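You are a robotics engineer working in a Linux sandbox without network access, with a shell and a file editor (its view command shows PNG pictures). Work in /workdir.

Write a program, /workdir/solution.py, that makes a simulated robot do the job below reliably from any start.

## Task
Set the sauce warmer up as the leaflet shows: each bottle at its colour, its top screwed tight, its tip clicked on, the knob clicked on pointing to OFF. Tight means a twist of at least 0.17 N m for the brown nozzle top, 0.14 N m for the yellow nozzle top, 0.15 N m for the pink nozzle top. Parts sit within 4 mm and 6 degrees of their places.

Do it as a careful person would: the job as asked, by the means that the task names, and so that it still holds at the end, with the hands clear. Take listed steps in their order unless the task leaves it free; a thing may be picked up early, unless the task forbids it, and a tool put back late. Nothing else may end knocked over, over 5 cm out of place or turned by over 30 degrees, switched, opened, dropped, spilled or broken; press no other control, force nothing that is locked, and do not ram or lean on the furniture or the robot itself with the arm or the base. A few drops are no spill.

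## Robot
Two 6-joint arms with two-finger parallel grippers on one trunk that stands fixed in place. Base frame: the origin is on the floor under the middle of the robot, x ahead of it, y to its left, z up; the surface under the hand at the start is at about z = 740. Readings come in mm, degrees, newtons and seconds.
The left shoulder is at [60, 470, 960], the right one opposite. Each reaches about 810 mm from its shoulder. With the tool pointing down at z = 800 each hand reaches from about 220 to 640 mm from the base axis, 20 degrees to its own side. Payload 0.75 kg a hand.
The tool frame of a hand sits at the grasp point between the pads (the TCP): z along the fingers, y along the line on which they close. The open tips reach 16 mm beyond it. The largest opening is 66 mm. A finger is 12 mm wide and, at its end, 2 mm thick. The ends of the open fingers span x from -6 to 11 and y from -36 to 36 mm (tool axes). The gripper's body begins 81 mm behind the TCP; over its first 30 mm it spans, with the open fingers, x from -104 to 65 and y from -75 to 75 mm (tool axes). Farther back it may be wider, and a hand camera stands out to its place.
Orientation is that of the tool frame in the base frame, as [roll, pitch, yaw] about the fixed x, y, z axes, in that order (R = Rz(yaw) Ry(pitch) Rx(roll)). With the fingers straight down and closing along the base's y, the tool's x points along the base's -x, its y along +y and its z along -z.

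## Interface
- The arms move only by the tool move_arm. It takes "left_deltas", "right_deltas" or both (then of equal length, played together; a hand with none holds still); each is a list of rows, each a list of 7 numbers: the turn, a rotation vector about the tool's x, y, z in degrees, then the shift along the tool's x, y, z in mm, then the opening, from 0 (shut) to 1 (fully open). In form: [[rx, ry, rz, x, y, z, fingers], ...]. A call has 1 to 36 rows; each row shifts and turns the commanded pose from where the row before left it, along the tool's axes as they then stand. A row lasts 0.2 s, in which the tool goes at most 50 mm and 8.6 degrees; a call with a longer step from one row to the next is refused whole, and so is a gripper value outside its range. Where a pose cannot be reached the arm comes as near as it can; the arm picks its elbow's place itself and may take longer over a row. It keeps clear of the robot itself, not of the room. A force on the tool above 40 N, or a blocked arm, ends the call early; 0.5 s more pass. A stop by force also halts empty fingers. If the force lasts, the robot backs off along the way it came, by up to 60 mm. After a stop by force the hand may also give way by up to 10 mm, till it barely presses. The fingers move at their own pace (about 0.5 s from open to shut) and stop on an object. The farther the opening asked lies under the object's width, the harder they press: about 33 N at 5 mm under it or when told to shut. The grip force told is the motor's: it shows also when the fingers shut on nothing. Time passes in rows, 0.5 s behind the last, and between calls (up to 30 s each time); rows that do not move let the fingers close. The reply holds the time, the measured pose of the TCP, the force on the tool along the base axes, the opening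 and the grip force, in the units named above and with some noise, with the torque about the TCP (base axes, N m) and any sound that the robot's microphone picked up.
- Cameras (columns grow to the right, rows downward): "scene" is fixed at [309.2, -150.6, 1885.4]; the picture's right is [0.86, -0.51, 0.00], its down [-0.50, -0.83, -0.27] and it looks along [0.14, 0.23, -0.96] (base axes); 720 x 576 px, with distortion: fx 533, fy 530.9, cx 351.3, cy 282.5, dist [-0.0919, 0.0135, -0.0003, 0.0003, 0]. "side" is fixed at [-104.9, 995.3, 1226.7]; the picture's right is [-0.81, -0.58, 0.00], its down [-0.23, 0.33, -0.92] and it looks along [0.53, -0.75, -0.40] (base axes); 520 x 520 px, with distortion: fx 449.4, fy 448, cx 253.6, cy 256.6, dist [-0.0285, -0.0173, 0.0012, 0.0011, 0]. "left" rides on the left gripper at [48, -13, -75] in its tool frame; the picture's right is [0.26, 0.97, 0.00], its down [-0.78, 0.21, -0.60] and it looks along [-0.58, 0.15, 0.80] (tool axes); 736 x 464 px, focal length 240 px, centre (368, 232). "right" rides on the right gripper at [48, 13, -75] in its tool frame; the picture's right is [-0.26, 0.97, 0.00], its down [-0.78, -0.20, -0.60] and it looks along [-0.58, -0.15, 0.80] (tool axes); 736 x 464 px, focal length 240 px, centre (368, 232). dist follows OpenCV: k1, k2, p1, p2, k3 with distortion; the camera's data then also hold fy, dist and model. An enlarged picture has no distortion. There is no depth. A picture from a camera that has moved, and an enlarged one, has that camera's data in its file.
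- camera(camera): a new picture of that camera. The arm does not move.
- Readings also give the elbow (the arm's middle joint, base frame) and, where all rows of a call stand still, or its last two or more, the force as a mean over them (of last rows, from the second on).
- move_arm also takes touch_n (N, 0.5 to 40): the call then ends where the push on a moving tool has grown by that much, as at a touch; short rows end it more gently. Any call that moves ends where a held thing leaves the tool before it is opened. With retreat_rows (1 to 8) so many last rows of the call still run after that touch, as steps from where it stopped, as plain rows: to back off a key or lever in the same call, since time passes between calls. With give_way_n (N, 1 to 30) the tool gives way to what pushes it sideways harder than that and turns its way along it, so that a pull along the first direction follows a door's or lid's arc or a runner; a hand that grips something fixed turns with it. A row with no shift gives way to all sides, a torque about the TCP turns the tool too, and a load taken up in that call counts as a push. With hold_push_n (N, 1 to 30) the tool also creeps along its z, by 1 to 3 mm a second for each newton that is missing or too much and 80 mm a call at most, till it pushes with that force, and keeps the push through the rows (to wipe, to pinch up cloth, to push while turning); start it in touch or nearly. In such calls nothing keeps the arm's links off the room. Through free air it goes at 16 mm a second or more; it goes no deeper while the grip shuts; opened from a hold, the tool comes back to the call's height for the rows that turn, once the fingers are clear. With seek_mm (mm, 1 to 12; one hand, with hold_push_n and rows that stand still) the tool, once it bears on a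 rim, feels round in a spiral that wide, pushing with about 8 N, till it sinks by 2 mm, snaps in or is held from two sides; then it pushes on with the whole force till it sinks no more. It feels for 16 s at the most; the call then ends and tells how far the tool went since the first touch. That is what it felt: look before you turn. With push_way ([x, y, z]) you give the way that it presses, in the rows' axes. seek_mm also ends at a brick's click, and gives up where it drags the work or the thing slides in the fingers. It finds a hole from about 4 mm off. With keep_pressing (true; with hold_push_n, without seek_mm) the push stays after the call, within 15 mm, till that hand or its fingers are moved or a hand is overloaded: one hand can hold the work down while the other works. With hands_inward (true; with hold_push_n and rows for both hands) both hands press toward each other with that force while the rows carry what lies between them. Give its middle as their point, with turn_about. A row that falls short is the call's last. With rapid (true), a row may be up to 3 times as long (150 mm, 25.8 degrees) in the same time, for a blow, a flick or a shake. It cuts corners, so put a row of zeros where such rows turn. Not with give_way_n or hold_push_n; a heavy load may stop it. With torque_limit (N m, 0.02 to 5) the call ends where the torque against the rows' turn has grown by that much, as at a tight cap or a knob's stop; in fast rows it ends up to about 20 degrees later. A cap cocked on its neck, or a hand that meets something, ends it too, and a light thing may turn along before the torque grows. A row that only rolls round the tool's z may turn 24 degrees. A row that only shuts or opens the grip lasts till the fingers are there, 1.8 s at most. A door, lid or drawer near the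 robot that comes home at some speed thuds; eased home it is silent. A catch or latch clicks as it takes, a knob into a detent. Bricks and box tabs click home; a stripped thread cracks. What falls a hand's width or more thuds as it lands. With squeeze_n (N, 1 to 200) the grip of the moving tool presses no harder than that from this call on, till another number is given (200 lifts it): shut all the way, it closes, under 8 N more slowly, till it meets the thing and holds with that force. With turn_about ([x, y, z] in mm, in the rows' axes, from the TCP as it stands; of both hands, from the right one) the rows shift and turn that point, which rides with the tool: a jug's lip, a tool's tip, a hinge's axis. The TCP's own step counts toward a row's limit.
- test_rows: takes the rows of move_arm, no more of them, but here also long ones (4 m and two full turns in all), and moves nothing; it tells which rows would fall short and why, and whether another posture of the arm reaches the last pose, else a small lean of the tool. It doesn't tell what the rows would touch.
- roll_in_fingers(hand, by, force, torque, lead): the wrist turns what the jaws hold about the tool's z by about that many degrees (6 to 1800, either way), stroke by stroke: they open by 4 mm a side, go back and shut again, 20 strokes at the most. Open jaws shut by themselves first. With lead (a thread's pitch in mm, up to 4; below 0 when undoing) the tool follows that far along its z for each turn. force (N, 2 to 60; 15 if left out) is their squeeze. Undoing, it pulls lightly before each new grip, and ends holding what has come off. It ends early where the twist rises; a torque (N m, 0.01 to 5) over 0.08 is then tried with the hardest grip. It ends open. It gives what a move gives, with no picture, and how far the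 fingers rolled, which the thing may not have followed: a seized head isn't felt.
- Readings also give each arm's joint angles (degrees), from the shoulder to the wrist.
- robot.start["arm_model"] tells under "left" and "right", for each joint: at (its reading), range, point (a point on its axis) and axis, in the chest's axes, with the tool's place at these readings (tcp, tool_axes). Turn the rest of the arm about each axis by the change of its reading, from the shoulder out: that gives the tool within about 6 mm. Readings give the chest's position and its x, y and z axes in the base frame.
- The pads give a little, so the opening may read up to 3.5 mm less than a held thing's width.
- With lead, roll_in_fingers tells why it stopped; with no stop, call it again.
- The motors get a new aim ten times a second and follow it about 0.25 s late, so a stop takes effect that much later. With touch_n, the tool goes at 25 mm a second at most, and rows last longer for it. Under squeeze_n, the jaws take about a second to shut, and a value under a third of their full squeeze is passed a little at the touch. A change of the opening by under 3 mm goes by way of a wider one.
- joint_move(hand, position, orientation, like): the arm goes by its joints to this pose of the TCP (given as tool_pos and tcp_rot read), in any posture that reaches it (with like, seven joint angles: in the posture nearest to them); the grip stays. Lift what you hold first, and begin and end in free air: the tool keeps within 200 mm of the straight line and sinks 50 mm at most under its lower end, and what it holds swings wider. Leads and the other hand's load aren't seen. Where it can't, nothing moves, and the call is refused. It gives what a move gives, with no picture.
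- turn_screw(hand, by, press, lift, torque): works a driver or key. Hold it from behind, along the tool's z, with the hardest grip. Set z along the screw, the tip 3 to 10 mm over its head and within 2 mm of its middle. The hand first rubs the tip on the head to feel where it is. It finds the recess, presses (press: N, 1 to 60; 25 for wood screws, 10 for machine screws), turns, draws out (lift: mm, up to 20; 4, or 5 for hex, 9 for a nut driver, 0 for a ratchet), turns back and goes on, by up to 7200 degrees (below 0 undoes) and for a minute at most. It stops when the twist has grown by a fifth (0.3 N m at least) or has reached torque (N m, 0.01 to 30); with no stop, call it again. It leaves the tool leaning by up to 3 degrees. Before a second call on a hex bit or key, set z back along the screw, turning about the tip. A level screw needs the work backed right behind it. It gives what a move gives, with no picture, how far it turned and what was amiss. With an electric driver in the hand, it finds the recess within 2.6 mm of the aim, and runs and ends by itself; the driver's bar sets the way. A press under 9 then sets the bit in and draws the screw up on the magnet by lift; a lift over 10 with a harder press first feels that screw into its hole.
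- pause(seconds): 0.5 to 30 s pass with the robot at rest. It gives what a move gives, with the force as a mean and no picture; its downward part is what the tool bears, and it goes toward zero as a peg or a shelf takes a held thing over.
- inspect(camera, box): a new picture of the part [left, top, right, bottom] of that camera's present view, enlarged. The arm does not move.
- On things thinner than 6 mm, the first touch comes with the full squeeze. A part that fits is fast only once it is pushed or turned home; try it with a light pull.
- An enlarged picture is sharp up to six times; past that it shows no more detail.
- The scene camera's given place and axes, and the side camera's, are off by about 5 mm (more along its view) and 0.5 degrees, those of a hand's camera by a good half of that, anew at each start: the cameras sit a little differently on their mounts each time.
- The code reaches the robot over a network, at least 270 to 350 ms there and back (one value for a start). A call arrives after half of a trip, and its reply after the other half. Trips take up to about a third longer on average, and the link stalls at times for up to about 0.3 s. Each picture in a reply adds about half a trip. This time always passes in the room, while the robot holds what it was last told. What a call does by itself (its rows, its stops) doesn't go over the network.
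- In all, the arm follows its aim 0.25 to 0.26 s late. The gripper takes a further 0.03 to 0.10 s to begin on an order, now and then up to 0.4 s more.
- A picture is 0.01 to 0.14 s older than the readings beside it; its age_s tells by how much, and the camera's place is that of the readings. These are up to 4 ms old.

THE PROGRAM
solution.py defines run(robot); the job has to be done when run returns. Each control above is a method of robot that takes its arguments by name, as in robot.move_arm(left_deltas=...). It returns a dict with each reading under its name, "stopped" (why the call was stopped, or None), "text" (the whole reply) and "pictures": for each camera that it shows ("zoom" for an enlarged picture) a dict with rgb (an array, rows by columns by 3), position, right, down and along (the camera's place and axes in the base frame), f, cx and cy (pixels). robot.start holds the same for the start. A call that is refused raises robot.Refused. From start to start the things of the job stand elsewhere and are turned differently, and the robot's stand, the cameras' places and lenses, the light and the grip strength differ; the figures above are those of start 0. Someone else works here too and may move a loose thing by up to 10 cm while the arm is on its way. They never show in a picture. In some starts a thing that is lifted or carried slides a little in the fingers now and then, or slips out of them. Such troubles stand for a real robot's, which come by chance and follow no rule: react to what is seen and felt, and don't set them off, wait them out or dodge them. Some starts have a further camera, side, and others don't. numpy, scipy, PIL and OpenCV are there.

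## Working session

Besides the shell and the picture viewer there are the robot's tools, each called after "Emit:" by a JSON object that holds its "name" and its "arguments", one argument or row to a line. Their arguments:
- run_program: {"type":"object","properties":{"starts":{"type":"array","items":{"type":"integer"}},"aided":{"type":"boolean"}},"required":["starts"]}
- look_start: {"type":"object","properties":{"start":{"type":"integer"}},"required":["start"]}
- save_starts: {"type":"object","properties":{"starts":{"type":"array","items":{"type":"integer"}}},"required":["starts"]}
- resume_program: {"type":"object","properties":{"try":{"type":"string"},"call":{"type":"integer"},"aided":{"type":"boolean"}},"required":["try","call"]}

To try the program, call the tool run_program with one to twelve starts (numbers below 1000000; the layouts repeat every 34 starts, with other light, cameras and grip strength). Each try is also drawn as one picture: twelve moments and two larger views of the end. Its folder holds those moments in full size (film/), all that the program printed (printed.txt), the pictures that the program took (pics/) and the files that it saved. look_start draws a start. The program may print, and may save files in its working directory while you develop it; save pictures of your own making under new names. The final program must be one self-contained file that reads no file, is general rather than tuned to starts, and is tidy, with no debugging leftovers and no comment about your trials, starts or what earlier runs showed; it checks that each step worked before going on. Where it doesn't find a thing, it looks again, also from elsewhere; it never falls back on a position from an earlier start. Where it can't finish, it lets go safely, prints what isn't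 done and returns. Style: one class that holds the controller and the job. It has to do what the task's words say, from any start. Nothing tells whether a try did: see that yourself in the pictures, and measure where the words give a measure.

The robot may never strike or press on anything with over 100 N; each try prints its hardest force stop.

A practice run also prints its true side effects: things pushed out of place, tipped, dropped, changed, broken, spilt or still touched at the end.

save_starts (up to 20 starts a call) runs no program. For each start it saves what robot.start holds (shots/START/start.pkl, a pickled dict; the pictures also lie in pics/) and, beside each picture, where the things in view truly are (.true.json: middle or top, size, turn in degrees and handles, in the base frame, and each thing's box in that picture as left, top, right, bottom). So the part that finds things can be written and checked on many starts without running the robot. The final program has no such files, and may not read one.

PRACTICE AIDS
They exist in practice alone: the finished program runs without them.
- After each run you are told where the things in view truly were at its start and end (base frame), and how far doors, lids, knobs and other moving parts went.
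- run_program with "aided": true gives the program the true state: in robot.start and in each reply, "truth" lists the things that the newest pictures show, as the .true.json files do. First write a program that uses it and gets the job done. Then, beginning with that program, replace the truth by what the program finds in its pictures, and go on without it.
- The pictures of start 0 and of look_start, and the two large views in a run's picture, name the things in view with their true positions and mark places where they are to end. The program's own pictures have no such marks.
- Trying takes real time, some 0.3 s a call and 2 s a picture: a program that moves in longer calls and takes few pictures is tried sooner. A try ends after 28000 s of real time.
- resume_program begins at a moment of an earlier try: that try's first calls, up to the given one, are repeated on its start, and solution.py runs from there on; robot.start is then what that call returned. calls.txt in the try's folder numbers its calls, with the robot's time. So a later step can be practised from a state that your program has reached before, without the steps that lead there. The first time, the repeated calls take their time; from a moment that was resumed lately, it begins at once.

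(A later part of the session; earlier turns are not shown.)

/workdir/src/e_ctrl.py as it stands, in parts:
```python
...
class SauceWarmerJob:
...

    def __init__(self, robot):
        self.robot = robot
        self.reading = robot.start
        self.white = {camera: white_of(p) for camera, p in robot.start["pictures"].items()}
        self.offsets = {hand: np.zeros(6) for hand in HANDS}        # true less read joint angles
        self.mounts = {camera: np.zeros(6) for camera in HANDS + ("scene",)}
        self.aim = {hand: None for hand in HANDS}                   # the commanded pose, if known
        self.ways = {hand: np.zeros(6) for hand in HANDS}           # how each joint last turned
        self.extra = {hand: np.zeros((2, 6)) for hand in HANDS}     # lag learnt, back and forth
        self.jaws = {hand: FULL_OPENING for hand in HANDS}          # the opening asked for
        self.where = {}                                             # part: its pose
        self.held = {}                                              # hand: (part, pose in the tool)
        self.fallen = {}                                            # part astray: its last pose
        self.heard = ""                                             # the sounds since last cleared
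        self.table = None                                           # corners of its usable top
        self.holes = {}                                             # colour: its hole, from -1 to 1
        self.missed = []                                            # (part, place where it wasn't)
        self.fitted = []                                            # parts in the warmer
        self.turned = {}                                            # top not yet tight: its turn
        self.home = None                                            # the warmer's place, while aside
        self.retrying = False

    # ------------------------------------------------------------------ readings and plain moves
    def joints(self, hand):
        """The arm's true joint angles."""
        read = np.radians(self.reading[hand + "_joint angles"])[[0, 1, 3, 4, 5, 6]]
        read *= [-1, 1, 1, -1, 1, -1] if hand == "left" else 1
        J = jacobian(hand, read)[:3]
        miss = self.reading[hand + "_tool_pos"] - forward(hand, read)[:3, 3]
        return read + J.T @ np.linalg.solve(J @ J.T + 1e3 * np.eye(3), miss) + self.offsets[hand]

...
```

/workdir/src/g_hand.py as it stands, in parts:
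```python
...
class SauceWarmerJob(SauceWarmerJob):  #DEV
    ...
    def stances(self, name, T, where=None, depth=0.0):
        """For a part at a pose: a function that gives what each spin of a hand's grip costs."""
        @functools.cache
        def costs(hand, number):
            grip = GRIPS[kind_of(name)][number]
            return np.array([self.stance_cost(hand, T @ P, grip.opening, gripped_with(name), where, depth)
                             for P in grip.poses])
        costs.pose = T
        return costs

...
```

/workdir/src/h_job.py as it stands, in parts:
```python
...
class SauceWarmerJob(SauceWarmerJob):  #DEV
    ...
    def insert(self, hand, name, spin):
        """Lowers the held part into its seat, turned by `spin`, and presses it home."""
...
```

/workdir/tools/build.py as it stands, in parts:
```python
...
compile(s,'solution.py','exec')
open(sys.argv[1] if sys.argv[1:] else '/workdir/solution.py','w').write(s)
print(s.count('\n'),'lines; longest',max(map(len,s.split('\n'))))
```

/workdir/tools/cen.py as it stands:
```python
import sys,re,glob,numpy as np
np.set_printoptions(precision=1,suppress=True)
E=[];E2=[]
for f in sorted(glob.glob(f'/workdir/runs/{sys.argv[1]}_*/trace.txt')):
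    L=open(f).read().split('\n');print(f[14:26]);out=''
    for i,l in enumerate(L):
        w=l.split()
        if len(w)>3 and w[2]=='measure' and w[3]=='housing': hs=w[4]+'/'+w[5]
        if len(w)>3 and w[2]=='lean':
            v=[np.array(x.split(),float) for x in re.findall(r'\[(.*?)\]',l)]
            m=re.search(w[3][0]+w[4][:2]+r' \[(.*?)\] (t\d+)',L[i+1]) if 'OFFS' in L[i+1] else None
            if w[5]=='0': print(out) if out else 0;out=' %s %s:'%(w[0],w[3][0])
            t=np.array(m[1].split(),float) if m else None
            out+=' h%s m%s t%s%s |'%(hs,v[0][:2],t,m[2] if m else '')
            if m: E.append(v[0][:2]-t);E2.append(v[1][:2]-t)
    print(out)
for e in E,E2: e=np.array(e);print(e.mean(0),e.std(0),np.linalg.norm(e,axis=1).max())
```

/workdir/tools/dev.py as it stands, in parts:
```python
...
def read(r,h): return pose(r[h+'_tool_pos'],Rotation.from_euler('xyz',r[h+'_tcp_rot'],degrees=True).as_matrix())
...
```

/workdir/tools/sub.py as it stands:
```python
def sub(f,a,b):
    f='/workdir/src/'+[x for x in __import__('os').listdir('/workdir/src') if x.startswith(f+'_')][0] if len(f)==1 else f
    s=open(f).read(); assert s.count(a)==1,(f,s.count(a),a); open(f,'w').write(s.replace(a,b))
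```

View /workdir/runs/059_start402/film.png

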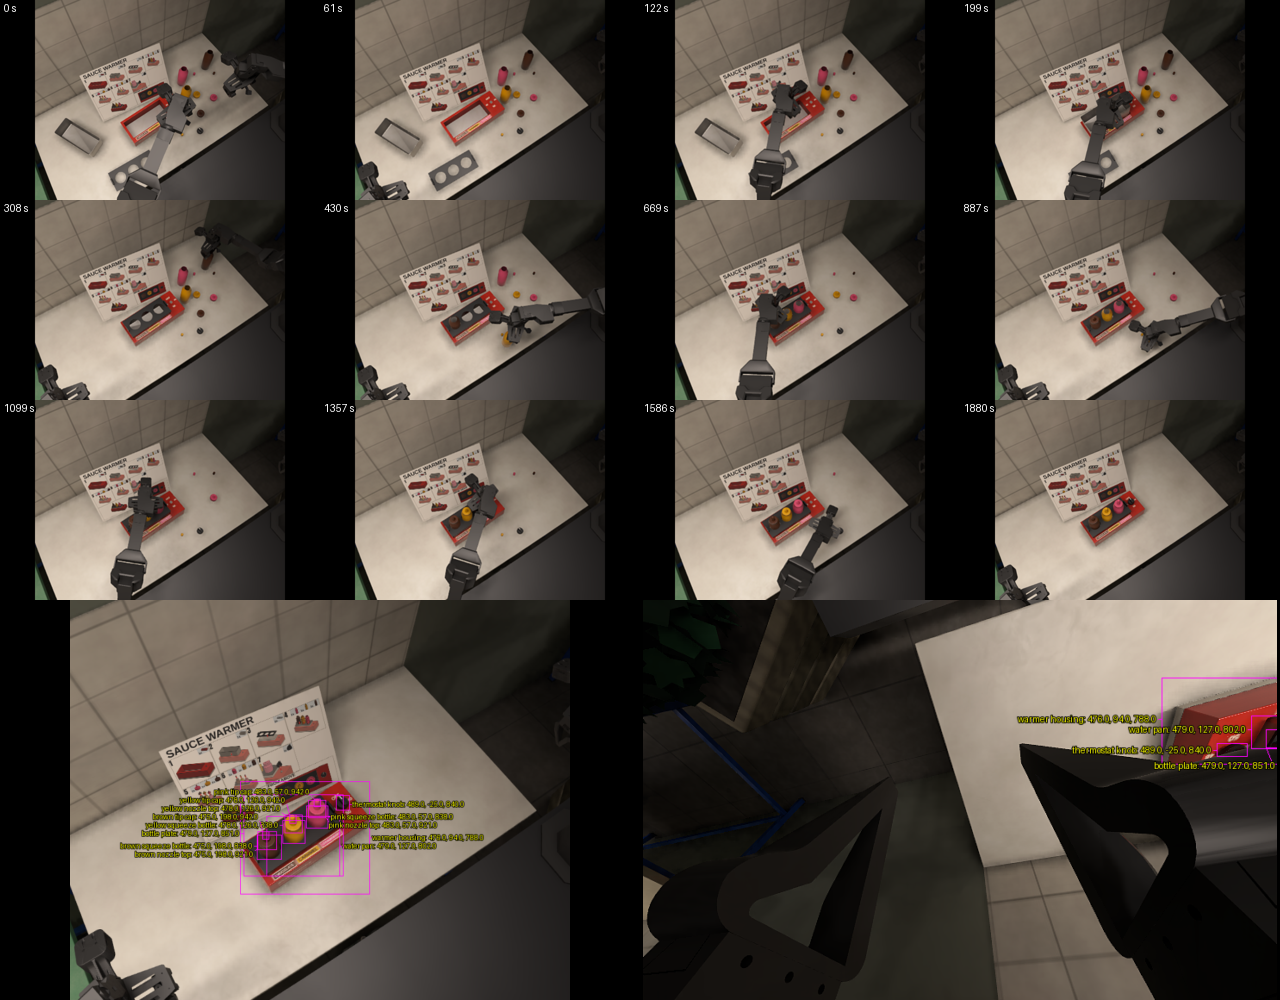

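```bash
cd /workdir && python3 - <<'EOF'
import sys; sys.path.insert(0,'tools')
from sub import sub
sub('h','''            if within < 6 and trial == 0 and 'truth' in self.robot.r.start: within = 2.0  #DEV
            elif np.linalg.norm(off) < within or trial == 3:  #DEV
#KEEP            if np''','''            if np''')
sub('e','6.0, 2.8 ','6.0, 2.5 ')
EOF
cat src/a_kin.py src/b_shape.py; sed -n '110,400p' src/f_look.py | grep -v '#DEV'
```

```text
import functools
import itertools
import math
from types import SimpleNamespace

import cv2
import numpy as np
from scipy.optimize import least_squares
from scipy.spatial import ConvexHull
from scipy.spatial.transform import Rotation

# ----------------------------------------------------------------------------------------------
# Poses (4 x 4, mm) and the arm's kinematics (joint angles in radians, the left arm unmirrored)
# ----------------------------------------------------------------------------------------------
HANDS = ("left", "right")
SHOULDER = {"left": np.array([60.0, 470.0, 960.0]), "right": np.array([60.0, -470.0, 960.0])}
UPPER_ARM, UPPER_BEND, FOREARM, HAND_LENGTH = 305.85, math.radians(11.23), 300.0, 199.8
JOINT_LOW = np.radians([-170, -100, 6, -170, -100, -170])
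JOINT_HIGH = np.radians([170, 69, 172, 170, 123, 170])
FULL_OPENING = 66.0
UP = np.array([0.0, 0.0, 1.0])
DEG = math.pi / 180


def unit(v):
    return v / np.maximum(np.linalg.norm(v, axis=-1, keepdims=True), 1e-12)


def wrap(angle, period=2 * math.pi):
    return (angle + period / 2) % period - period / 2


def rot(vector):
    return cv2.Rodrigues(np.asarray(vector, float))[0]


def rotvec(matrix):
    return Rotation.from_matrix(matrix).as_rotvec()


def rot_y(angle):
    c, s = math.cos(angle), math.sin(angle)
    return np.array([[c, 0, s], [0, 1, 0], [-s, 0, c]])


def rot_z(angle):
    c, s = math.cos(angle), math.sin(angle)
    return np.array([[c, -s, 0], [s, c, 0], [0, 0, 1]])


def pose(position=(0, 0, 0), rotation=None):
    T = np.eye(4)
    T[:3, 3] = position
    if rotation is not None:
        T[:3, :3] = rotation
    return T


def turns(vectors):
    """Many poses at once, from rotation vectors."""
    poses = np.tile(np.eye(4), (len(vectors), 1, 1))
    poses[:, :3, :3] = Rotation.from_rotvec(vectors).as_matrix()
    return poses


def spins(angles):
    """Many poses at once, from turns about z."""
    poses = np.tile(np.eye(4, dtype=np.float32), (len(angles), 1, 1))
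    poses[:, 0, 0] = poses[:, 1, 1] = np.cos(angles)
    poses[:, 1, 0] = np.sin(angles)
    poses[:, 0, 1] = -poses[:, 1, 0]
    return poses


def inv(T):
    return pose(-T[:3, :3].T @ T[:3, 3], T[:3, :3].T)


def apply(T, points):
    return np.asarray(points, float) @ T[:3, :3].T + T[:3, 3]


def shifted(T, by):
    return pose(T[:3, 3] + by, T[:3, :3])


def yaw_of(T):
    return math.atan2(T[1, 0], T[0, 0])


def forward(hand, q, with_axes=False):
    """Tool pose for joint angles; with_axes also gives each joint's axis and a point on it."""
    waist = rot_z(q[0])
    elbow = SHOULDER[hand] + UPPER_ARM * (waist @ rot_y(q[1] + UPPER_BEND))[:, 2]
    fore = waist @ rot_y(q[1] + q[2]) @ rot_z(q[3])
    wrist = elbow + FOREARM * fore[:, 2]
    tool = fore @ rot_y(q[4]) @ rot_z(q[5])
    T = pose(wrist + HAND_LENGTH * tool[:, 2], tool)
    if not with_axes:
        return T
    axes = np.array([UP, waist[:, 1], waist[:, 1], fore[:, 2], fore[:, 1], tool[:, 2]])
    return T, axes, np.array([SHOULDER[hand], SHOULDER[hand], elbow, wrist, wrist, wrist])


def jacobian(hand, q):
    T, axes, points = forward(hand, q, True)
    return np.vstack([np.cross(axes, T[:3, 3] - points).T, axes.T])


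def inverse(hand, T):
    """Joint angles (elbow up, wrist bent down) for a tool pose, or None when out of reach."""
    wrist = T[:3, 3] - HAND_LENGTH * T[:3, 2] - SHOULDER[hand]
    cosine = (wrist @ wrist - UPPER_ARM ** 2 - FOREARM ** 2) / (2 * UPPER_ARM * FOREARM)
    if abs(cosine) > 1:
        return None
    bend = math.acos(cosine)
    lean = math.atan2(math.hypot(wrist[0], wrist[1]), wrist[2])
    lean -= math.atan2(FOREARM * math.sin(bend), UPPER_ARM + FOREARM * cosine)
    q = [math.atan2(wrist[1], wrist[0]), lean - UPPER_BEND, bend + UPPER_BEND]
    R = (rot_z(q[0]) @ rot_y(q[1] + q[2])).T @ T[:3, :3]
    return np.array(q + [math.atan2(R[1, 2], R[0, 2]), math.acos(np.clip(R[2, 2], -1, 1)),
                         math.atan2(R[2, 1], -R[2, 0])])


def nearest_hand(point):
    return min(HANDS, key=lambda hand: np.linalg.norm(point - SHOULDER[hand]))


def tool_down(heading, tilt=0.0, towards=None):
    """Tool axes with the fingers down and the camera looking along `heading`; with `tilt` the
    fingers point out by that much in the direction `towards`."""
    towards = heading if towards is None else towards
    return rot_z(towards) @ rot_y(-tilt) @ rot_z(heading - towards) @ rot_y(math.pi)
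from a_kin import *  #DEV


# ----------------------------------------------------------------------------------------------
# Shapes. An edge sample is a row: point, tangent and the normals of the two faces that meet there.
# ----------------------------------------------------------------------------------------------
def circle(radius, count, x=0.0, y=0.0):
    """Points and tangents round a circle, anticlockwise."""
    a = (np.arange(count) + 0.5) * 2 * math.pi / count
    return np.c_[x + radius * np.cos(a), y + radius * np.sin(a), -np.sin(a), np.cos(a)]


def rectangle(length, width, counts, x=0.0, y=0.0, corner=2.0):
    """Points and tangents along the straight sides of a rectangle, anticlockwise."""
    sides = []
    for k, (along, across) in enumerate([(length, width), (width, length)] * 2):
        s = (np.arange(counts[k % 2]) + 0.5) / counts[k % 2] - 0.5
        t = rot_z(k * math.pi / 2)[:2, 0]
        points = np.outer(s * (along - 2 * corner), t) + np.array([t[1], -t[0]]) * across / 2
        sides.append(np.c_[points + [x, y], np.tile(t, (len(s), 1))])
    return np.vstack(sides)


def level(outline, z):
    return np.c_[outline[:, :2], np.full(len(outline), float(z))]


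def rim(outline, z, above=90.0, below=0.0):
    """A level edge; above and below are the elevations of its faces' normals (180: a hole)."""
    out = np.c_[outline[:, 3], -outline[:, 2], np.zeros(len(outline))]
    normals = [out * math.cos(a * DEG) + UP * math.sin(a * DEG) for a in (above, below)]
    return np.hstack([level(outline, z), level(outline[:, 2:], 0)] + normals)


def line(start, end, count, normal, other):
    start, end = np.array(start, float), np.array(end, float)
    points = start + np.outer((np.arange(count) + 0.5) / count, end - start)
    return np.c_[points, np.tile(np.r_[unit(end - start), normal, other], (count, 1))]


def posts(length, width, low, high, count, x=0.0):
    """The four upright edges of a box."""
    return np.vstack([line([x + i * length / 2, j * width / 2, low],
                           [x + i * length / 2, j * width / 2, high], count, [i, 0, 0], [0, j, 0])
                      for i in (-1, 1) for j in (-1, 1)])


def moved_edges(T, edges):
    turned = (edges.reshape(-1, 3) @ T[:3, :3].T).reshape(-1, 12)
    turned[:, :3] += T[:3, 3]
    return turned


def grid(*values):
    return np.array(list(itertools.product(*values)), float)


def shape(edges, solids, profile=()):
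    """A shape from its edge samples and the corner points of its convex pieces."""
    corners = np.vstack(solids)
    planes = [np.unique(ConvexHull(s).equations.round(5), axis=0) for s in solids]
    middle = (corners.min(0) + corners.max(0)) / 2
    return SimpleNamespace(edges=np.vstack(edges), planes=planes, solids=solids, corners=corners,
                           profile=np.array(profile, float), middle=middle,
                           height=corners[:, 2].max(),
                           radius=np.linalg.norm(corners[:, :2], axis=1).max(),
                           bound=np.linalg.norm(corners - middle, axis=1).max())


def turned(profile, pieces, counts, edges=(), solids=()):
    """A shape turned from (radius, height) pairs; pieces are the profile's convex stretches."""
    steps = np.diff(profile, axis=0)
    slopes = np.r_[-90, np.degrees(np.arctan2(-steps[:, 0], steps[:, 1])), 90]
    rims = [rim(circle(r, n), z, slopes[k + 1], slopes[k])
            for k, ((r, z), n) in enumerate(zip(profile, counts)) if n]
    hulls = [np.vstack([level(circle(r, 16), z) for r, z in profile[a:b + 1]]) for a, b in pieces]
    return shape(rims + list(edges), hulls + list(solids), profile)


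def outline_from(body, eye):
    """Edge samples as seen from eye, those of a turned shape's flanks included: points, tangents,
    outward directions, which of them show (a rounded edge only in outline) and which are outline."""
    E = body.edges
    to_eye = unit(eye - E[:, :3])
    first, second = (np.sum(E[:, k:k + 3] * to_eye, axis=1) > 0 for k in (6, 9))
    alike = np.sum(E[:, 6:9] * E[:, 9:], axis=1)
    shows = np.where((alike > 0.7) & (alike < 0.9999), first ^ second, first | second)
    parts = [(E[:, :3], E[:, 3:6], E[:, 6:9] + E[:, 9:], shows, first ^ second)]
    for (r0, z0), (r1, z1) in zip(body.profile, body.profile[1:]):
        count = int(min(16, (z1 - z0) // 1.6))
        if not count:
            continue
        cosine = (r0 + (eye[2] - z0) * (r1 - r0) / (z1 - z0)) / (math.hypot(*eye[:2]) + 1e-9)
        for side in (-1, 1):
            a = math.atan2(eye[1], eye[0]) + side * math.acos(np.clip(cosine, -1, 1))
            out = rot_z(a)[:, 0]
            L = line(out * r0 + UP * z0, out * r1 + UP * z1, count, out, out)
            seen = np.full(count, abs(cosine) < 0.9)
            parts.append((L[:, :3], L[:, 3:6], L[:, 6:9], seen, seen))
    return [np.concatenate(column) for column in zip(*parts)]


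def hidden(body, points, eye, margin):
    """Which points the body, grown by margin, hides from the eye (all in the body's frame)."""
    result = np.zeros(len(points), bool)
    for planes in body.planes:
        at_point = points @ planes[:, :3].T + planes[:, 3] - margin
        at_eye = planes[:, :3] @ eye + planes[:, 3] - margin
        crossing = at_point / (at_point - at_eye + 1e-9)
        enter = np.where(at_point > 0, np.where(at_eye > 0, 2.0, crossing), 0.0).max(1)
        leave = np.where((at_point <= 0) & (at_eye > 0), crossing, 1.0).min(1)
        result |= enter < leave
    return result


def distance(body, points):
    """About how far points (in the body's frame) lie outside the body."""
    return np.min([(points @ p[:, :3].T + p[:, 3]).max(1) for p in body.planes], axis=0)
                best = (float(rated.max()), close[rated.argmax()].astype(float))
        for view in views:
            view.layers.clear()
        return best

    def search_fallen(self, name, views, area, last):
        """The likeliest pose, and its score, of a part that may lie any way up on the table or on
        other things, most likely near its last pose."""
        body, rng, count = shape_of(name), np.random.default_rng(len(self.missed)), 40000
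        step = float(np.clip(body.radius / 3.5, 4, 10))
        spread = step * np.diag([1 / body.bound] * 2 + [bool(body.period) / body.radius] + [1] * 3)
        heights = relief({other: T for other, T in self.where.items() if other != name})
        strewn = rng.normal(size=(count, 3)) * (35, 35, math.pi if body.profile.size else 0.25)
        places = np.vstack([strewn + np.r_[apply(last, body.middle)[:2], yaw_of(last)],
                            rng.uniform(*np.transpose([*area, (0, 2 * math.pi)]), (count, 3))])
        alike = [other for other in PARTS if kind_of(other) == kind_of(name) and other not in self.fitted]
        seats = [self.seat(other) for other in alike if holder_of(other) in self.fitted + ["housing"]]
        starts = []
        for tilt in LYING[kind_of(name)]:
            poses = tumbled(name, places, tilt * DEG, rng)
            for size in (1.2, 0.7, 0):
                poses[:, 2, 3] += buried(heights, body, poses)
                scores = self.rate_poses(name, views, poses, step, False)
                if size:
                    poses = np.vstack(poses[np.argsort(-scores)[:300], None]
                                      @ scattered(body, np.eye(4), size * spread, 101))
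            ends = placed_at(poses, body.middle + np.array([0 * UP, body.bound / 2 * UP]))
            for _ in range(8):
                starts.append(poses[scores.argmax()])
                scores[np.abs(ends - ends[scores.argmax()]).max((1, 2)) < 1.5 * step] = -1
        best = (0.0, None)
        for T in seats + starts:
            for size in (0.8, 0.5, 0.3, 0.15):
                close = scattered(body, T, size * spread, 401)
                rated = self.rate_poses(name, views, close, max(size, 0.4) * step, True)
                T = close[rated.argmax()]
            depth = buried(cv2.erode(heights, np.ones((11, 11))), body, T[None])[0]
            depth = min(buried(cv2.dilate(heights, np.ones((11, 11))), body, T[None])[0], max(depth, 0))
            seated = any(np.abs(T - seat)[:3, 3].max() < 6 for seat in seats)
            score = rated.max() - (0 if seated else 0.01 * max(abs(depth) - 4, 0))
            best = max(best, (score, T), key=lambda pair: pair[0])
        return best

    # ------------------------------------------------------------------ survey and calibration
    def calibrate(self, sightings, fingers):
        """Finds the joints' offsets, the cameras' mounts and the parts' places that agree best with
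        the sightings (view, part, its fit) and with where each hand's camera sees its fingers."""
        names = sorted({name for _, name, _ in sightings})
        places = {name: self.where[name] for name in names}
        noise = np.diag(np.r_[[0.15 * DEG] * 3, [0.5] * 3] ** 2)

        def root(information):
            values, vectors = np.linalg.eigh(np.linalg.solve(np.eye(6) + information @ noise, information))
            return (vectors * np.sqrt(np.maximum(values, 0))).T

        roots = [root(fit.information) for _, _, fit in sightings]
        finger_roots = {hand: 3 * root(fit.information) for hand, fit in fingers.items()}
        offset = np.radians([1.2, 0.6, 0.8, 3, 1.5, 3])
        mount = np.r_[[0.2 * DEG] * 3, [2.5] * 3]
        scale = np.r_[offset, offset, mount, mount, [0.4 * DEG] * 3, 4, 4, 8,
                      np.tile([0.3, 30, 30], len(names))]

        def misfit(fit, expected, about):
            D = inv(fit.pose) @ expected
            return np.r_[(D[[2, 0, 1], [1, 2, 0]] - D[[1, 2, 0], [2, 0, 1]]) / 2, apply(D, about) - about]

        def residuals(x):
            values = x * scale
            self.offsets = dict(zip(HANDS, values[:12].reshape(2, 6)))
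            self.mounts = dict(zip(HANDS + ("scene",), values[12:30].reshape(3, 6)))
            for name, (yaw, dx, dy) in zip(names, values[30:].reshape(-1, 3)):
                turn = rot_z(yaw if shape_of(name).period else 0)
                self.where[name] = places[name] @ pose([dx, dy, 0], turn)
            backs = {id(view): view for view, _, _ in sightings}
            backs = {key: inv(self.eye(view)) for key, view in backs.items()}
            misses = [R @ misfit(fit, backs[id(view)] @ self.where[name], shape_of(name).middle)
                      for R, (view, name, fit) in zip(roots, sightings)]
            misses += [finger_roots[hand] @ misfit(fit, inv(self.mount(hand)), fit.about)
                       for hand, fit in fingers.items()]
            misses = np.array(misses)
            sizes = np.sum(misses ** 2, axis=1, keepdims=True) / 9 + 1e-9
            return np.r_[(misses * np.sqrt(np.log1p(sizes) / sizes)).ravel(), x]

        start = np.concatenate(list(self.offsets.values()) + list(self.mounts.values())
                               + [np.zeros(3 * len(names))]) / scale
        result = least_squares(residuals, start, method="lm", max_nfev=25 * len(start), ftol=1e-4)
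        residuals(result.x)

    def fit_fingers(self, views):
        """Where the open fingers stand in a hand's camera: they alone stay sharp in the mean picture."""
        view = SimpleNamespace(**{**vars(views[0]), "image": sum(v.image for v in views) / len(views)})
        nominal, shifts = inv(MOUNT[view.camera]), grid(*[range(-9, 10, 3)] * 2, (-6, 0, 6))
        fits = [fit_edges(view, view.fingers, nominal @ pose(shift), np.diag([0.25 * DEG] * 3 + [4] * 3),
                          6, prior=nominal) for shift in shifts]
        fit = max(fits, key=lambda f: f.support)
        fit.about = view.fingers.middle
        back = nominal @ inv(fit.pose)
        self.mounts[view.camera] = np.r_[rotvec(back[:3, :3]), back[:3, 3]]
        return fit

    def first_sighting(self, view, housing):
        """Finds the housing in the view of a hand whose true turn isn't known yet."""
        tool = forward(view.camera, view.read)
        poses = turns(grid(*[np.arange(-9, 9.1, 1.2) * DEG] * 2, np.arange(-9, 10, 1.5) * DEG))
        poses[len(poses) // 2] = np.eye(4)
        poses = inv(self.mount(view.camera)) @ poses @ (inv(tool) @ housing)
        score, shown = rate(view, "housing", poses, 7, self.own_fingers(view))
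        fits = [fit_edges(view, SHAPES["housing"], poses[k], np.diag([0.05] * 3 + [15] * 3), 7,
                          self.own_fingers(view)) for k in np.argsort(-score * shown ** 0.3)[:16:2]]
        return max(fits, key=lambda f: f.support)

    def sightings(self, views, names, reach):
        found = []
        for view, name in itertools.product(views, names):
            T = inv(self.eye(view)) @ self.where[name]
            if T[2, 3] > 50 and shape_of(name).radius * view.f > 7 * np.linalg.norm(T[:3, 3]):
                fit = fit_edges(view, shape_of(name), T, np.diag([0.3 * DEG] * 3 + [1] * 3) * reach,
                                reach, self.blockers(view, name))
                if fit.support > 0.5 and fit.share > 0.5:
                    found.append((view, name, fit))
        return found

    def vantage(self, hand, point, distance_from, swing=0.0, lowest=0.0, short=0.0):
        """A clear pose from which the hand's camera sees a point, as nearly from above as may be;
        the tool points `short` of it."""
        heading = math.atan2(*(point - SHOULDER[hand])[1::-1])
        point = point - short * rot_z(heading + swing)[:, 0]
        for back, tilt in itertools.product(distance_from + np.arange(0, 400, 50), range(0, 56, 8)):
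            R = tool_down(heading + swing, tilt * DEG, heading)
            T = pose(point - back * R[:, 2], R)
            q = self.reach(hand, T, 35)
            if (q is not None and T[2, 3] > lowest
                    and self.clearance(self.arm_balls(hand, q, FULL_OPENING, self.held.get(hand))) > 25):
                return T
        raise RuntimeError(f"the {hand} hand finds no place to look from")

    def tour(self, hand, shift=(0, 0, 0)):
        """Views of the hand's half of the table."""
        side = 1 if hand == "left" else -1
        views = []
        for x, y, z, heading, tilt in ((330, 20, 1030, -25, 0), (400, 0, 1060, -5, 24),
                                       (490, 130, 1070, -75, 14), (430, 250, 1070, 0, 26),
                                       (480, 340, 1050, 50, 4), (340, 290, 1030, 0, 0)):
            y += 70 + (110 if hand == "left" and y > 200 else 0)
            self.travel(hand, pose(np.array([x, side * y, z]) + shift,
                                   tool_down(side * heading * DEG, tilt * DEG)))
            views.append(self.look(hand))
        return views

    def read_labels(self, views):
        """Gives each colour the hole behind its label."""
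        tones = np.zeros((3, 3))
        for view, hole in itertools.product(views, (-1, 0, 1)):
            label = grid(-35 + HOLE_PITCH * hole + np.arange(-30, 31, 4), (-57, -53, -49), (83.7,))
            pixels = project(view, apply(inv(self.eye(view)) @ self.where["housing"], label))[None]
            tones[hole + 1] += [np.mean(colour_map(sample(view.image, pixels), colour)
                                        * sample(view.free, pixels)) for colour in COLOURS]
        order = max(itertools.permutations(range(3)), key=lambda holes: tones[holes, range(3)].sum())
        self.holes = {colour: hole - 1 for colour, hole in zip(COLOURS, order)}

    def find_table(self, views):
        """The least and greatest x and y between which the table is known to be: as far as things
        stand on it, and toward the robot as far as its surface looks the same."""
        feet = np.vstack([apply(T, shape_of(name).corners) for name, T in self.where.items()])[:, :2]
        low, high = feet.min(0), feet.max(0)
        xs = np.arange(low[0], low[0] - 150, -3)
        points = grid(xs, np.linspace(low[1], high[1], 90), (TABLE,)).reshape(len(xs), -1, 3)
        alike, seen = np.zeros((2, len(xs)))
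        for view in views:
            pixels = project(view, apply(inv(self.eye(view)), points))
            shade, shown = sample(view.image, pixels).mean(2), sample(view.free, pixels)
            alike += np.sum(shown * shown[0] * (np.abs(shade - shade[0]) < 0.25 * shade[0]), axis=1)
            seen += np.sum(shown * shown[0], axis=1)
        low[0] = np.min(xs[np.cumprod(alike > 0.6 * seen) > 0] + TABLE_MARGIN, initial=low[0])
        return low, high

    def sight_warmer(self, clues, toured):
        """Has both hands look at where the clues (views) show the housing. Gives their sightings of
        it, in those views and the first of their tours, if they do see it there."""
        self.where = {}
        housing = self.search("housing", clues)[1]
        if housing is None:
            return []
        self.where["housing"], close = housing, []
        for hand in HANDS[::-1]:
            close += [view for view in toured if view.camera == hand][:2]
            for swing, back in ((-30, 230), (25, 260)):
                self.travel(hand, self.vantage(hand, apply(housing, [0, 0, 84]), back, swing * DEG, 1020))
                close.append(self.look(hand))
        both_ways = [(T, [self.first_sighting(view, T) for view in close])
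                     for T in (housing, housing @ pose(rotation=rot_z(math.pi)))]
        self.where["housing"], fits = max(both_ways, key=lambda way: sum(f.support for f in way[1]))
        best = np.reshape([fit.support for fit in fits], (2, 4)).max(1).repeat(4)
        return [(view, "housing", fit) for view, fit, most in zip(close, fits, best)
                if best.min() > 0.5 and fit.support > 0.72 * most and fit.share > 0.4]

    def survey(self):
        """Finds all parts, and with them the errors of the arms' readings and the cameras' mounts."""
        fingers, overviews, views = {}, [], []
        for hand in HANDS:
            own = self.tour(hand)
            fingers[hand] = self.fit_fingers(own)
            for view in own:
                view.free = free_mask(view, self.own_fingers(view))
            views += own
        for aside in (PARK["right"], TUCKED):
            self.travel("right", aside)
            overviews.append(self.look("scene"))
        close = self.sight_warmer(overviews, views) or self.sight_warmer(overviews + views, views)
        if not close:
            raise RuntimeError("the warmer is nowhere to be seen")
        overview = max(overviews, key=lambda view: view.free.sum())
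        views += [overview] + [view for view, _, _ in close if all(view is not v for v in views)]
        self.calibrate(close + self.sightings([overview], ["housing"], 8), fingers)
        large = ["leaflet", "plate", "pan"] + [f"{colour} bottle" for colour in COLOURS[::-1]]
        middling = [f"{colour} top" for colour in COLOURS[::-1]] + ["knob"]
        for names, reach in ((large, 7), (middling, 4), ([f"{c} tip" for c in COLOURS[::-1]], 0)):
            for name in names:
                score, T = self.search(name, views)
                if score > 0.25:
                    self.where[name] = T
            if reach:
                self.calibrate(self.sightings(views, list(self.where), reach), fingers)
        self.table = self.find_table(views)
        self.read_labels(views)
```

```bash
cd /workdir && grep -v '#DEV' src/d_see.py
```

```text
# ----------------------------------------------------------------------------------------------
# Pictures
# ----------------------------------------------------------------------------------------------
def make_view(picture, white):
    axes = np.c_[picture["right"], picture["down"], picture["along"]]
    return SimpleNamespace(image=picture["rgb"].astype(np.float32) / np.float32(white),
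                           f=float(picture["f"]), fy=float(picture.get("fy", picture["f"])),
                           cx=float(picture["cx"]) - 0.5, cy=float(picture["cy"]) - 0.5,
                           dist=[float(k) for k in picture.get("dist", ())][:2], layers={},
                           told=pose(picture["position"], Rotation.from_matrix(axes).as_matrix()))


def white_of(picture):
    """The colour cast of a camera, from the bright and nearly grey pixels of a whole picture."""
    pixels = picture["rgb"].reshape(-1, 3).astype(float) + 1
    pixels = pixels[(pixels.min(1) > 0.55 * pixels.max(1)) & (pixels.max(1) < 248)]
    pixels = pixels[pixels[:, 1] >= np.percentile(pixels[:, 1], 75)]
    return np.median(pixels / pixels[:, :1], axis=0)


def project(view, points):
    """Pixels of points given in the camera's frame; what lies behind it falls far outside."""
    depth = np.maximum(points[..., 2], 1.0)
    x, y = points[..., 0] / depth, points[..., 1] / depth
    if view.dist:
        r2 = np.minimum(x * x + y * y, 1.5)
        gain = 1 + r2 * (view.dist[0] + view.dist[1] * r2)
        x, y = x * gain, y * gain
    return np.stack([view.f * x + view.cx, view.fy * y + view.cy], axis=-1)


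def sample(image, pixels):
    return cv2.remap(image, pixels.astype(np.float32, copy=False), None, cv2.INTER_LINEAR)


def nudged(T, step, about):
    """T after a turn step[:3] about the point `about` and a shift step[3:], in its own axes."""
    R = rot(step[:3])
    return T @ pose(about + step[3:] - R @ about, R)


def step_to(T, other, about):
    """The step that nudges T onto another pose."""
    change = inv(T) @ other
    return np.r_[rotvec(change[:3, :3]), apply(change, about) - about]


def visible_edges(view, body, T, blockers):
    """The body's edge samples that the picture shows. T and the blockers' poses are in the
    camera's frame. Gives the points, their pixels and outward normals there, and the silhouette."""
    eye = inv(T)[:3, 3]
    points, tangents, outward, seen, silhouette = outline_from(body, eye)
    placed = apply(T, points)
    pixels = project(view, placed)
    seen = seen & ~hidden(body, points, eye, -0.3)
    whole = max(seen.sum(), 0.4 * len(seen))
    seen &= np.all((pixels > 3) & (pixels < np.array(view.image.shape[1::-1]) - 4), axis=1)
    for other, where, margin in blockers:
        back = inv(where)
        seen[seen] = ~hidden(other, apply(back, placed[seen]), back[:3, 3], margin)
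    along = unit(project(view, apply(T, points + 0.1 * tangents)) - pixels)
    lengths = np.linalg.norm(np.cross(tangents, unit(eye - points)), axis=1)
    normals = along[:, ::-1] * [1, -1]
    away = project(view, apply(T, points + 0.1 * outward)) - pixels
    normals *= np.where(np.sum(normals * away, axis=1) < 0, -1, 1)[:, None]
    return SimpleNamespace(points=points[seen], tangents=tangents[seen], pixels=pixels[seen],
                           normals=normals[seen], silhouette=silhouette[seen], lengths=lengths[seen],
                           share=seen.sum() / whole)


def contrast(change, brightness):
    """How strong a colour change is, with a change of hue counting more than one of shade."""
    relative = change / (brightness + 25)
    shade = relative.mean(-1, keepdims=True)
    return np.sqrt(shade[..., 0] ** 2 + 3 * np.sum((relative - shade) ** 2, axis=-1))


def edge_peaks(view, seen, reach, stride):
    """Places (pixels along the normal) and strengths of the picture's edges near each sample."""
    steps = np.arange(-math.ceil(reach / stride) - 3, math.ceil(reach / stride) + 4) * stride
    pixels = seen.pixels[:, None] + steps[:, None] * seen.normals[:, None]
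    side = (seen.normals[:, ::-1] * [stride, -stride])[:, None]
    colours = sum(sample(view.image, pixels + k * side) for k in (-1.5, -0.5, 0.5, 1.5)) / 4
    change = colours[:, 2:] - colours[:, :-2]
    strength = contrast(change, cv2.blur(colours, (5, 1))[:, 1:-1])[:, 1:-1]
    size = contrast(change, colours.mean(1, keepdims=True))
    before, here, after = size[:, :-2], size[:, 1:-1], size[:, 2:]
    peak = (here > before) & (here >= after)
    shift = 0.5 * (after - before) / np.maximum(2 * here - before - after, 1e-6)
    inside = np.all((pixels > 2) & (pixels < np.array(view.image.shape[1::-1]) - 3), axis=2)
    strength = strength ** 2 / (strength ** 2 + 0.07 ** 2) * (0.7 + np.minimum(strength, 0.3))
    return steps[2:-2] + np.where(peak, shift, 0) * stride, strength * (peak & inside[:, 2:-2])


def fit_edges(view, body, T, spread, reach, blockers=(), prior=None):
    """Fits the body's pose in the camera's frame to the picture's edges, starting from T.
    spread: six likely steps away from prior, as columns; reach: how far to look (mm).
    Gives the pose, what the picture tells of it (information matrix) and the share of edges met."""
    prior, stiffness = T if prior is None else prior, np.linalg.inv(spread @ spread.T)
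    scale = view.f / max(apply(T, body.middle)[2], 40.0)
    stride = float(np.clip(scale / 6, 1, 2))
    fine = max(0.7, 0.17 * scale)
    result = SimpleNamespace(pose=T, information=np.zeros((6, 6)), support=0.0, share=0.0)
    for width in np.geomspace(max(reach * scale / 2, 2 * fine), fine, 4):
        seen = visible_edges(view, body, T, blockers)
        if len(seen.points) < 12:
            return result
        places, strengths = edge_peaks(view, seen, 2.5 * width + 2, stride)
        rows = np.arange(len(places))
        for _ in range(4):
            def offsets(step):
                pixels = project(view, apply(nudged(T, step, body.middle), seen.points))
                return np.sum((pixels - seen.pixels) * seen.normals, axis=1)
            now = offsets(np.zeros(6))
            J = np.stack([(offsets(step) - now) * 1e4 for step in np.eye(6) * 1e-4], axis=1)
            likely = strengths * np.exp(-0.5 * ((places - now[:, None]) / width) ** 2)
            best = likely.argmax(1)
            weights = likely[rows, best] * seen.lengths
            information = J.T @ (J * weights[:, None]) / (2 * width) ** 2
            pull = J.T @ (weights * (places[rows, best] - now)) / (2 * width) ** 2
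            pull += stiffness @ step_to(T, prior, body.middle)
            T = nudged(T, np.linalg.solve(information + stiffness, pull), body.middle)
    return SimpleNamespace(pose=T, information=information, support=weights.sum() / seen.lengths.sum(),
                           share=seen.share)


def edge_field(image, blur):
    """For each pixel the direction of the edges near it, as the cosine and sine of twice the angle;
    a clean edge gives about 1."""
    smooth = cv2.GaussianBlur(image, (0, 0), 0.7)
    slopes = []
    for dx in (1, 0):
        relative = cv2.Sobel(smooth, cv2.CV_32F, dx, 1 - dx, scale=0.25) / (smooth + 25)
        shade = relative.mean(2, keepdims=True)
        slopes.append(0.58 * shade + 1.7 * (relative - shade))
    gx, gy = slopes
    field = np.dstack([np.sum(gx * gx - gy * gy, axis=2), np.sum(2 * gx * gy, axis=2)])
    size = np.linalg.norm(field, axis=2)
    field /= (cv2.dilate(size, np.ones((3, 3))) + 0.06 ** 2)[..., None]
    return cv2.GaussianBlur(field, (0, 0), blur) * math.hypot(blur, 1)


def placed_at(poses, points):
    """Points under many poses at once: poses x points x 3."""
    poses = poses.astype(np.float32)
    return np.float32(points) @ poses[:, :3, :3].transpose(0, 2, 1) + poses[:, None, :3, 3]


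def edge_match(view, field, poses, points, tangents):
    """How well each edge sample meets an edge of the picture, under each pose; also its pixel."""
    pixels = project(view, placed_at(poses, points))
    along = project(view, placed_at(poses, points + tangents)) - pixels
    x, y = along[..., 0], along[..., 1]
    found = sample(field, pixels)
    match = (found[..., 0] * (y * y - x * x) - found[..., 1] * 2 * x * y) / (x * x + y * y + 1e-9)
    return np.clip(match, -0.3, 1), pixels


def reduced(view, factor):
    """The same view with a smaller picture."""
    if factor >= 1:
        return view
    image = cv2.resize(view.image, None, fx=factor, fy=factor, interpolation=cv2.INTER_AREA)
    return SimpleNamespace(**{**vars(view), "image": image, "f": view.f * factor,
                              "fy": view.fy * factor, "cx": (view.cx + 0.5) * factor - 0.5,
                              "cy": (view.cy + 0.5) * factor - 0.5})


def colour_map(image, colour):
    """How much each pixel looks like a part of this colour, from 0 to 1."""
    hue, saturation, value = cv2.split(cv2.cvtColor(image + 3, cv2.COLOR_RGB2HSV))
    if colour == "black":
        coarse = cv2.resize(value, (32, 24), interpolation=cv2.INTER_AREA)
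        around = cv2.resize(cv2.dilate(coarse, np.ones((5, 5))), value.shape[::-1])
        return np.clip((0.72 - value / around) / 0.2, 0, 1) * np.clip((0.28 - saturation) / 0.12, 0, 1)
    middle, width, pale = {"red": (3, 11, 0.2), "brown": (16, 13, 0.1), "yellow": (39, 14, 0.18),
                           "pink": (-19, 14, 0.15)}[colour]
    hue = wrap(hue, 360)
    off = np.abs(hue - middle)
    if colour in ("yellow", "pink"):                # where red is burnt out, the true hue is redder
        off = np.where(image[..., 0] > 240, np.minimum(off, np.abs(0.6 * hue - middle)), off)
    return np.clip((width - off) / 5, 0, 1) * np.clip((saturation - pale) / 0.15, 0, 1)


def layer(view, zoom, what):
    """The view reduced by about `zoom`, and its edge field (what = None) or a colour's map."""
    step = int(np.clip(round(-2 * math.log2(zoom)), 0, 8))
    if (step, "view") not in view.layers:
        view.layers[step, "view"] = reduced(view, 2 ** (-step / 2))
    small = view.layers[step, "view"]
    if (step, what) not in view.layers:
        view.layers[step, what] = (colour_map(small.image, what) if what
                                   else edge_field(small.image, 1.0))
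    return small, view.layers[step, what]


def free_mask(view, blockers):
    """1 where none of the blockers (poses in the camera's frame) covers the picture."""
    mask = np.ones(view.image.shape[:2], np.float32)
    for body, where, _ in blockers:
        for solid in body.solids:
            pixels = np.clip(project(view, apply(where, solid)), -2e4, 2e4).astype(np.int32)
            cv2.fillConvexPoly(mask, cv2.convexHull(pixels), 0)
    return cv2.erode(mask, np.ones((9, 9)))


def in_sight(points, blockers):
    """Which points none of the blockers hides (all in the camera's frame)."""
    clear, rays = np.ones(len(points), bool), unit(points)
    for body, where, margin in blockers:
        middle, back = apply(where, body.middle), inv(where)
        near = clear & (middle @ middle - (rays @ middle) ** 2 < body.bound ** 2)
        clear[near] = ~hidden(body, apply(back, points[near]), back[:3, 3], margin)
    return clear


def rate(view, name, poses, step, blockers=None):
    """How well the part fits the picture at each pose (camera's frame, about `step` mm apart), and
    how much of it is in view. With blockers the poses lie close together and what hides the part
    is allowed for; without, they may lie anywhere on the table."""
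    body, colour = shape_of(name), colour_of(name)
    core, ring = body.core, body.ring
    if blockers is None:
        eye = [400, 0, 500] if body.profile.size else [0, -300, 3000]
        points, tangents, _, seen, silhouette = outline_from(body, np.array(eye, float))
        seen = np.flatnonzero(silhouette if body.profile.size else seen)
        seen = seen[::math.ceil(len(seen) / (16 if body.profile.size else 48))]
        points, tangents, share = points[seen], tangents[seen], 1.0
        depth = np.percentile(np.linalg.norm(poses[:, :3, 3], axis=1), 20) * 0.8
    else:
        T = poses[len(poses) // 2]
        seen = visible_edges(view, body, T, blockers)
        points, tangents, share = seen.points, seen.tangents, seen.share
        depth = max(apply(T, body.middle)[2], 60)
        if len(points) < 10:
            return np.zeros(len(poses)), np.zeros(len(poses))
    zoom = 1.6 * depth / (step * view.f)
    small, field = layer(view, zoom, None)
    free = cv2.resize(view.free, small.image.shape[1::-1], interpolation=cv2.INTER_AREA)
    match, pixels = edge_match(small, field, poses, points, tangents)
    shown = sample(free, pixels)
    score = np.sum(match * shown, axis=1) / (shown.sum(1) + 2)
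    if colour:
        pixels = project(small, placed_at(poses, np.vstack([core, ring])))
        clear = sample(free, pixels)
        tone = sample(layer(view, zoom, colour)[1], pixels) * clear
        inner, outer = (tone[:, part].sum(1) / (clear[:, part].sum(1) + 0.3)
                        for part in (slice(len(core)), slice(len(core), None)))
        weight = 0.55 if body.profile.size else 0.25
        score = (1 - weight) * score + weight * (inner - 0.7 * outer)
    return score, shown.mean(1) * share


def scattered(body, T, spread, count):
    """Poses strewn round T by about `spread` (six steps as columns), with T itself in the middle."""
    steps = np.random.default_rng(0).normal(size=(count, 6)) @ spread.T
    steps[count // 2] = 0
    poses = turns(steps[:, :3])
    poses[:, :3, 3] = body.middle + steps[:, 3:] - poses[:, :3, :3] @ body.middle
    return T @ poses


def fit_part(view, name, T, spread, blockers):
    """Fits a part that lies within about twice `spread` of T: from the starts that look best and,
    as long as that helps a poor fit, from all round it."""
    def merit(fit):
        return fit.support - 0.01 * np.sum(np.linalg.solve(spread, step_to(T, fit.pose, body.middle)) ** 2)

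    body = shape_of(name)
    poses = scattered(body, T, spread, 2001)
    step = np.abs(spread[3:]).max() / 3
    starts = np.argsort(-rate(view, name, poses, step, blockers)[0])[[0, 1, 3, 8]]
    best = max((fit_edges(view, body, poses[k], spread, 1 + step, blockers, T) for k in (1000, *starts)),
               key=merit)
    for radius in (1.5, 3.0, 1.5):
        if 0 < best.support < 0.72:
            best = max([best] + [fit_edges(view, body, best.pose @ pose(shift), spread, 1, blockers, T)
                                 for shift in level(circle(radius, 8), 0)], key=merit)
    return best


def pointing(view, T):
    """The knob's pose, turned round if its white mark lies on the other half of the bar."""
    mark = grid((-0.6, 0.6), (5, 7, 9, 11), (26,))
    ahead, behind = (sample(view.image, project(view, apply(T, mark * [1, s, 1]))[None]).mean()
                     for s in (1, -1))
    return T if ahead > behind else T @ pose(rotation=rot_z(math.pi))


def other_colour(view, name, T):
    """Whether what stands at T shows another of the three colours than this part's."""
    if colour_of(name) not in COLOURS:
        return False
    pixels = sample(view.image, project(view, apply(T, shape_of(name).core))[None])
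    tones = {colour: colour_map(pixels, colour).mean() for colour in COLOURS}
    return max(tones.values()) > tones[colour_of(name)] + 0.5


def area_round(point):
    return [(v - 130, v + 130) for v in point[:2]]


def upright(places):
    """Poses on the table from rows of x, y and yaw."""
    poses = spins(places[:, 2])
    poses[:, :2, 3], poses[:, 2, 3] = places[:, :2], TABLE
    return poses


def tumbled(name, places, tilt, rng):
    """Poses over places (x, y, yaw) of a part that has fallen and lies at a tilt, or aslant of it."""
    count, body = len(places), shape_of(name)
    tilts = rng.normal(size=(count, 3)) * (22 * DEG, 18 * DEG, 0) * (rng.random((count, 3)) < 0.4)
    tilts[:, int(bool(body.profile.size))] += tilt
    poses = upright(places) @ np.float32(turns(tilts))
    if name == "knob":
        poses = poses @ spins(rng.uniform(0, 2 * math.pi, count))
    poses[:, :2, 3] -= (poses[:, :3, :3] @ body.middle)[:, :2]
    return poses


def relief(where):
    """The heights of the table and the things on it, as a picture of a pixel a mm from RELIEF_CORNER."""
    heights = np.full((1800, 1000), TABLE, np.float32)
    solids = [apply(T, solid) for name, T in where.items() if name != "leaflet"
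              for solid in shape_of(name).solids]
    for solid in sorted(solids, key=lambda corners: corners[:, 2].max()):
        outline = cv2.convexHull(np.int32(np.round(solid[:, :2] - RELIEF_CORNER)))
        cv2.fillConvexPoly(heights, outline, solid[:, 2].max())
    return heights


def buried(heights, body, poses):
    """How deep the body lies in the relief under each pose; below 0 it floats."""
    points = body.edges[::math.ceil(len(body.edges) / 70), :3]
    depths = []
    for first in range(0, len(poses), 8000):
        placed = placed_at(poses[first:first + 8000], points)
        under = cv2.remap(heights, placed[..., :2] - RELIEF_CORNER, None, cv2.INTER_NEAREST)
        depths.append(np.max(under - placed[..., 2], axis=1))
    return np.concatenate(depths)
```

```bash
cd /workdir && python3 - <<'EOF'
s=open('src/a_kin.py').read()
doc='''"""Sets the sauce warmer up: pan, plate, bottles, tops, tips and knob, in the leaflet's order.

Edge models of the parts, fitted to the cameras' pictures, tell where things are and how far the
arms' readings are off. Each part is measured again before it is gripped, in the fingers and in its
seat; a top counts as tight by its twist, a tip or the knob as on by its click.
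"""
'''
if not s.startswith('"""'): open('src/a_kin.py','w').write(doc+s)
EOF
python3 tools/build.py && python3 -m pyflakes solution.py 2>&1 | head; grep -c "^class " solution.py; grep -n "open(\|pickle\|truth\|print(" solution.py; python3 - <<'EOF'
import ast,re
src=open('/workdir/solution.py').read();t=ast.parse(src)
names=[n.name for n in ast.walk(t) if isinstance(n,ast.FunctionDef)]+[x.id for n in t.body if isinstance(n,ast.Assign) for tg in n.targets for x in ast.walk(tg) if isinstance(x,ast.Name)]
print('unused',[n for n in names if len(re.findall(r'\b'+n+r'\b',src))<2])
meth={n.name for c in t.body if isinstance(c,ast.ClassDef) for n in c.body if isinstance(n,ast.FunctionDef)}
attrs=set(re.findall(r'self\.(\w+)',src));init=set(re.findall(r'self\.(\w+) =',src[src.index('def __init__'):src.index('def joints')]))
print('unknown attrs',attrs-meth-init)
import builtins,symtable
sys_=symtable.symtable(src,'s','exec');g={s.get_name() for s in sys_.get_symbols() if s.is_assigned() or s.is_imported() or s.is_namespace()}
def walk(tb):
    for s in tb.get_symbols():
        if s.is_global() and s.get_name() not in g and not hasattr(builtins,s.get_name()): print('undefined',s.get_name(),tb.get_name())
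        if tb.get_type()=='function' and s.is_local() and s.is_assigned() and not s.is_referenced() and s.get_name()!='_' and not any(s.get_name() in c.get_identifiers() for c in tb.get_children()): print('unused local',s.get_name(),tb.get_name())
    for c in tb.get_children(): walk(c)
walk(sys_)
EOF
cp solution.py /tmp/solution_060.py; rm -rf /tmp/src_060; cp -r src /tmp/src_060; df -h /workdir | tail -1; free -m | head -2
```

```text
2277 lines; longest 117
python3.13: No module named pyflakes
1
1836:            print("Not done: the warmer isn't quite back where it stood.")
2261:                print(f"Trouble: {mishap}.")
2271:                print(f"Trouble: {mishap}.")
2273:            print(f"Not done: the {name} isn't {'tight' if name in self.turned else 'fitted'}.")
unused ['__init__']
unknown attrs set()
unused local out rim
unused local slopes turned
unused local at grips_at
unused local pixels other_colour
unused local turn straight
unused local at route
unused local times travel
unused local back blockers
unused local root calibrate
unused local pixels read_labels
unused local room free_spots
unused local spot free_spots
unused local end genexpr
unused local grip put_aside
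unused local lifted turn
/dev/vda        252G   28G   54G  35% /
               total        used        free      shared  buff/cache   available
Mem:            3984         462        2015          13        1802        3522
```

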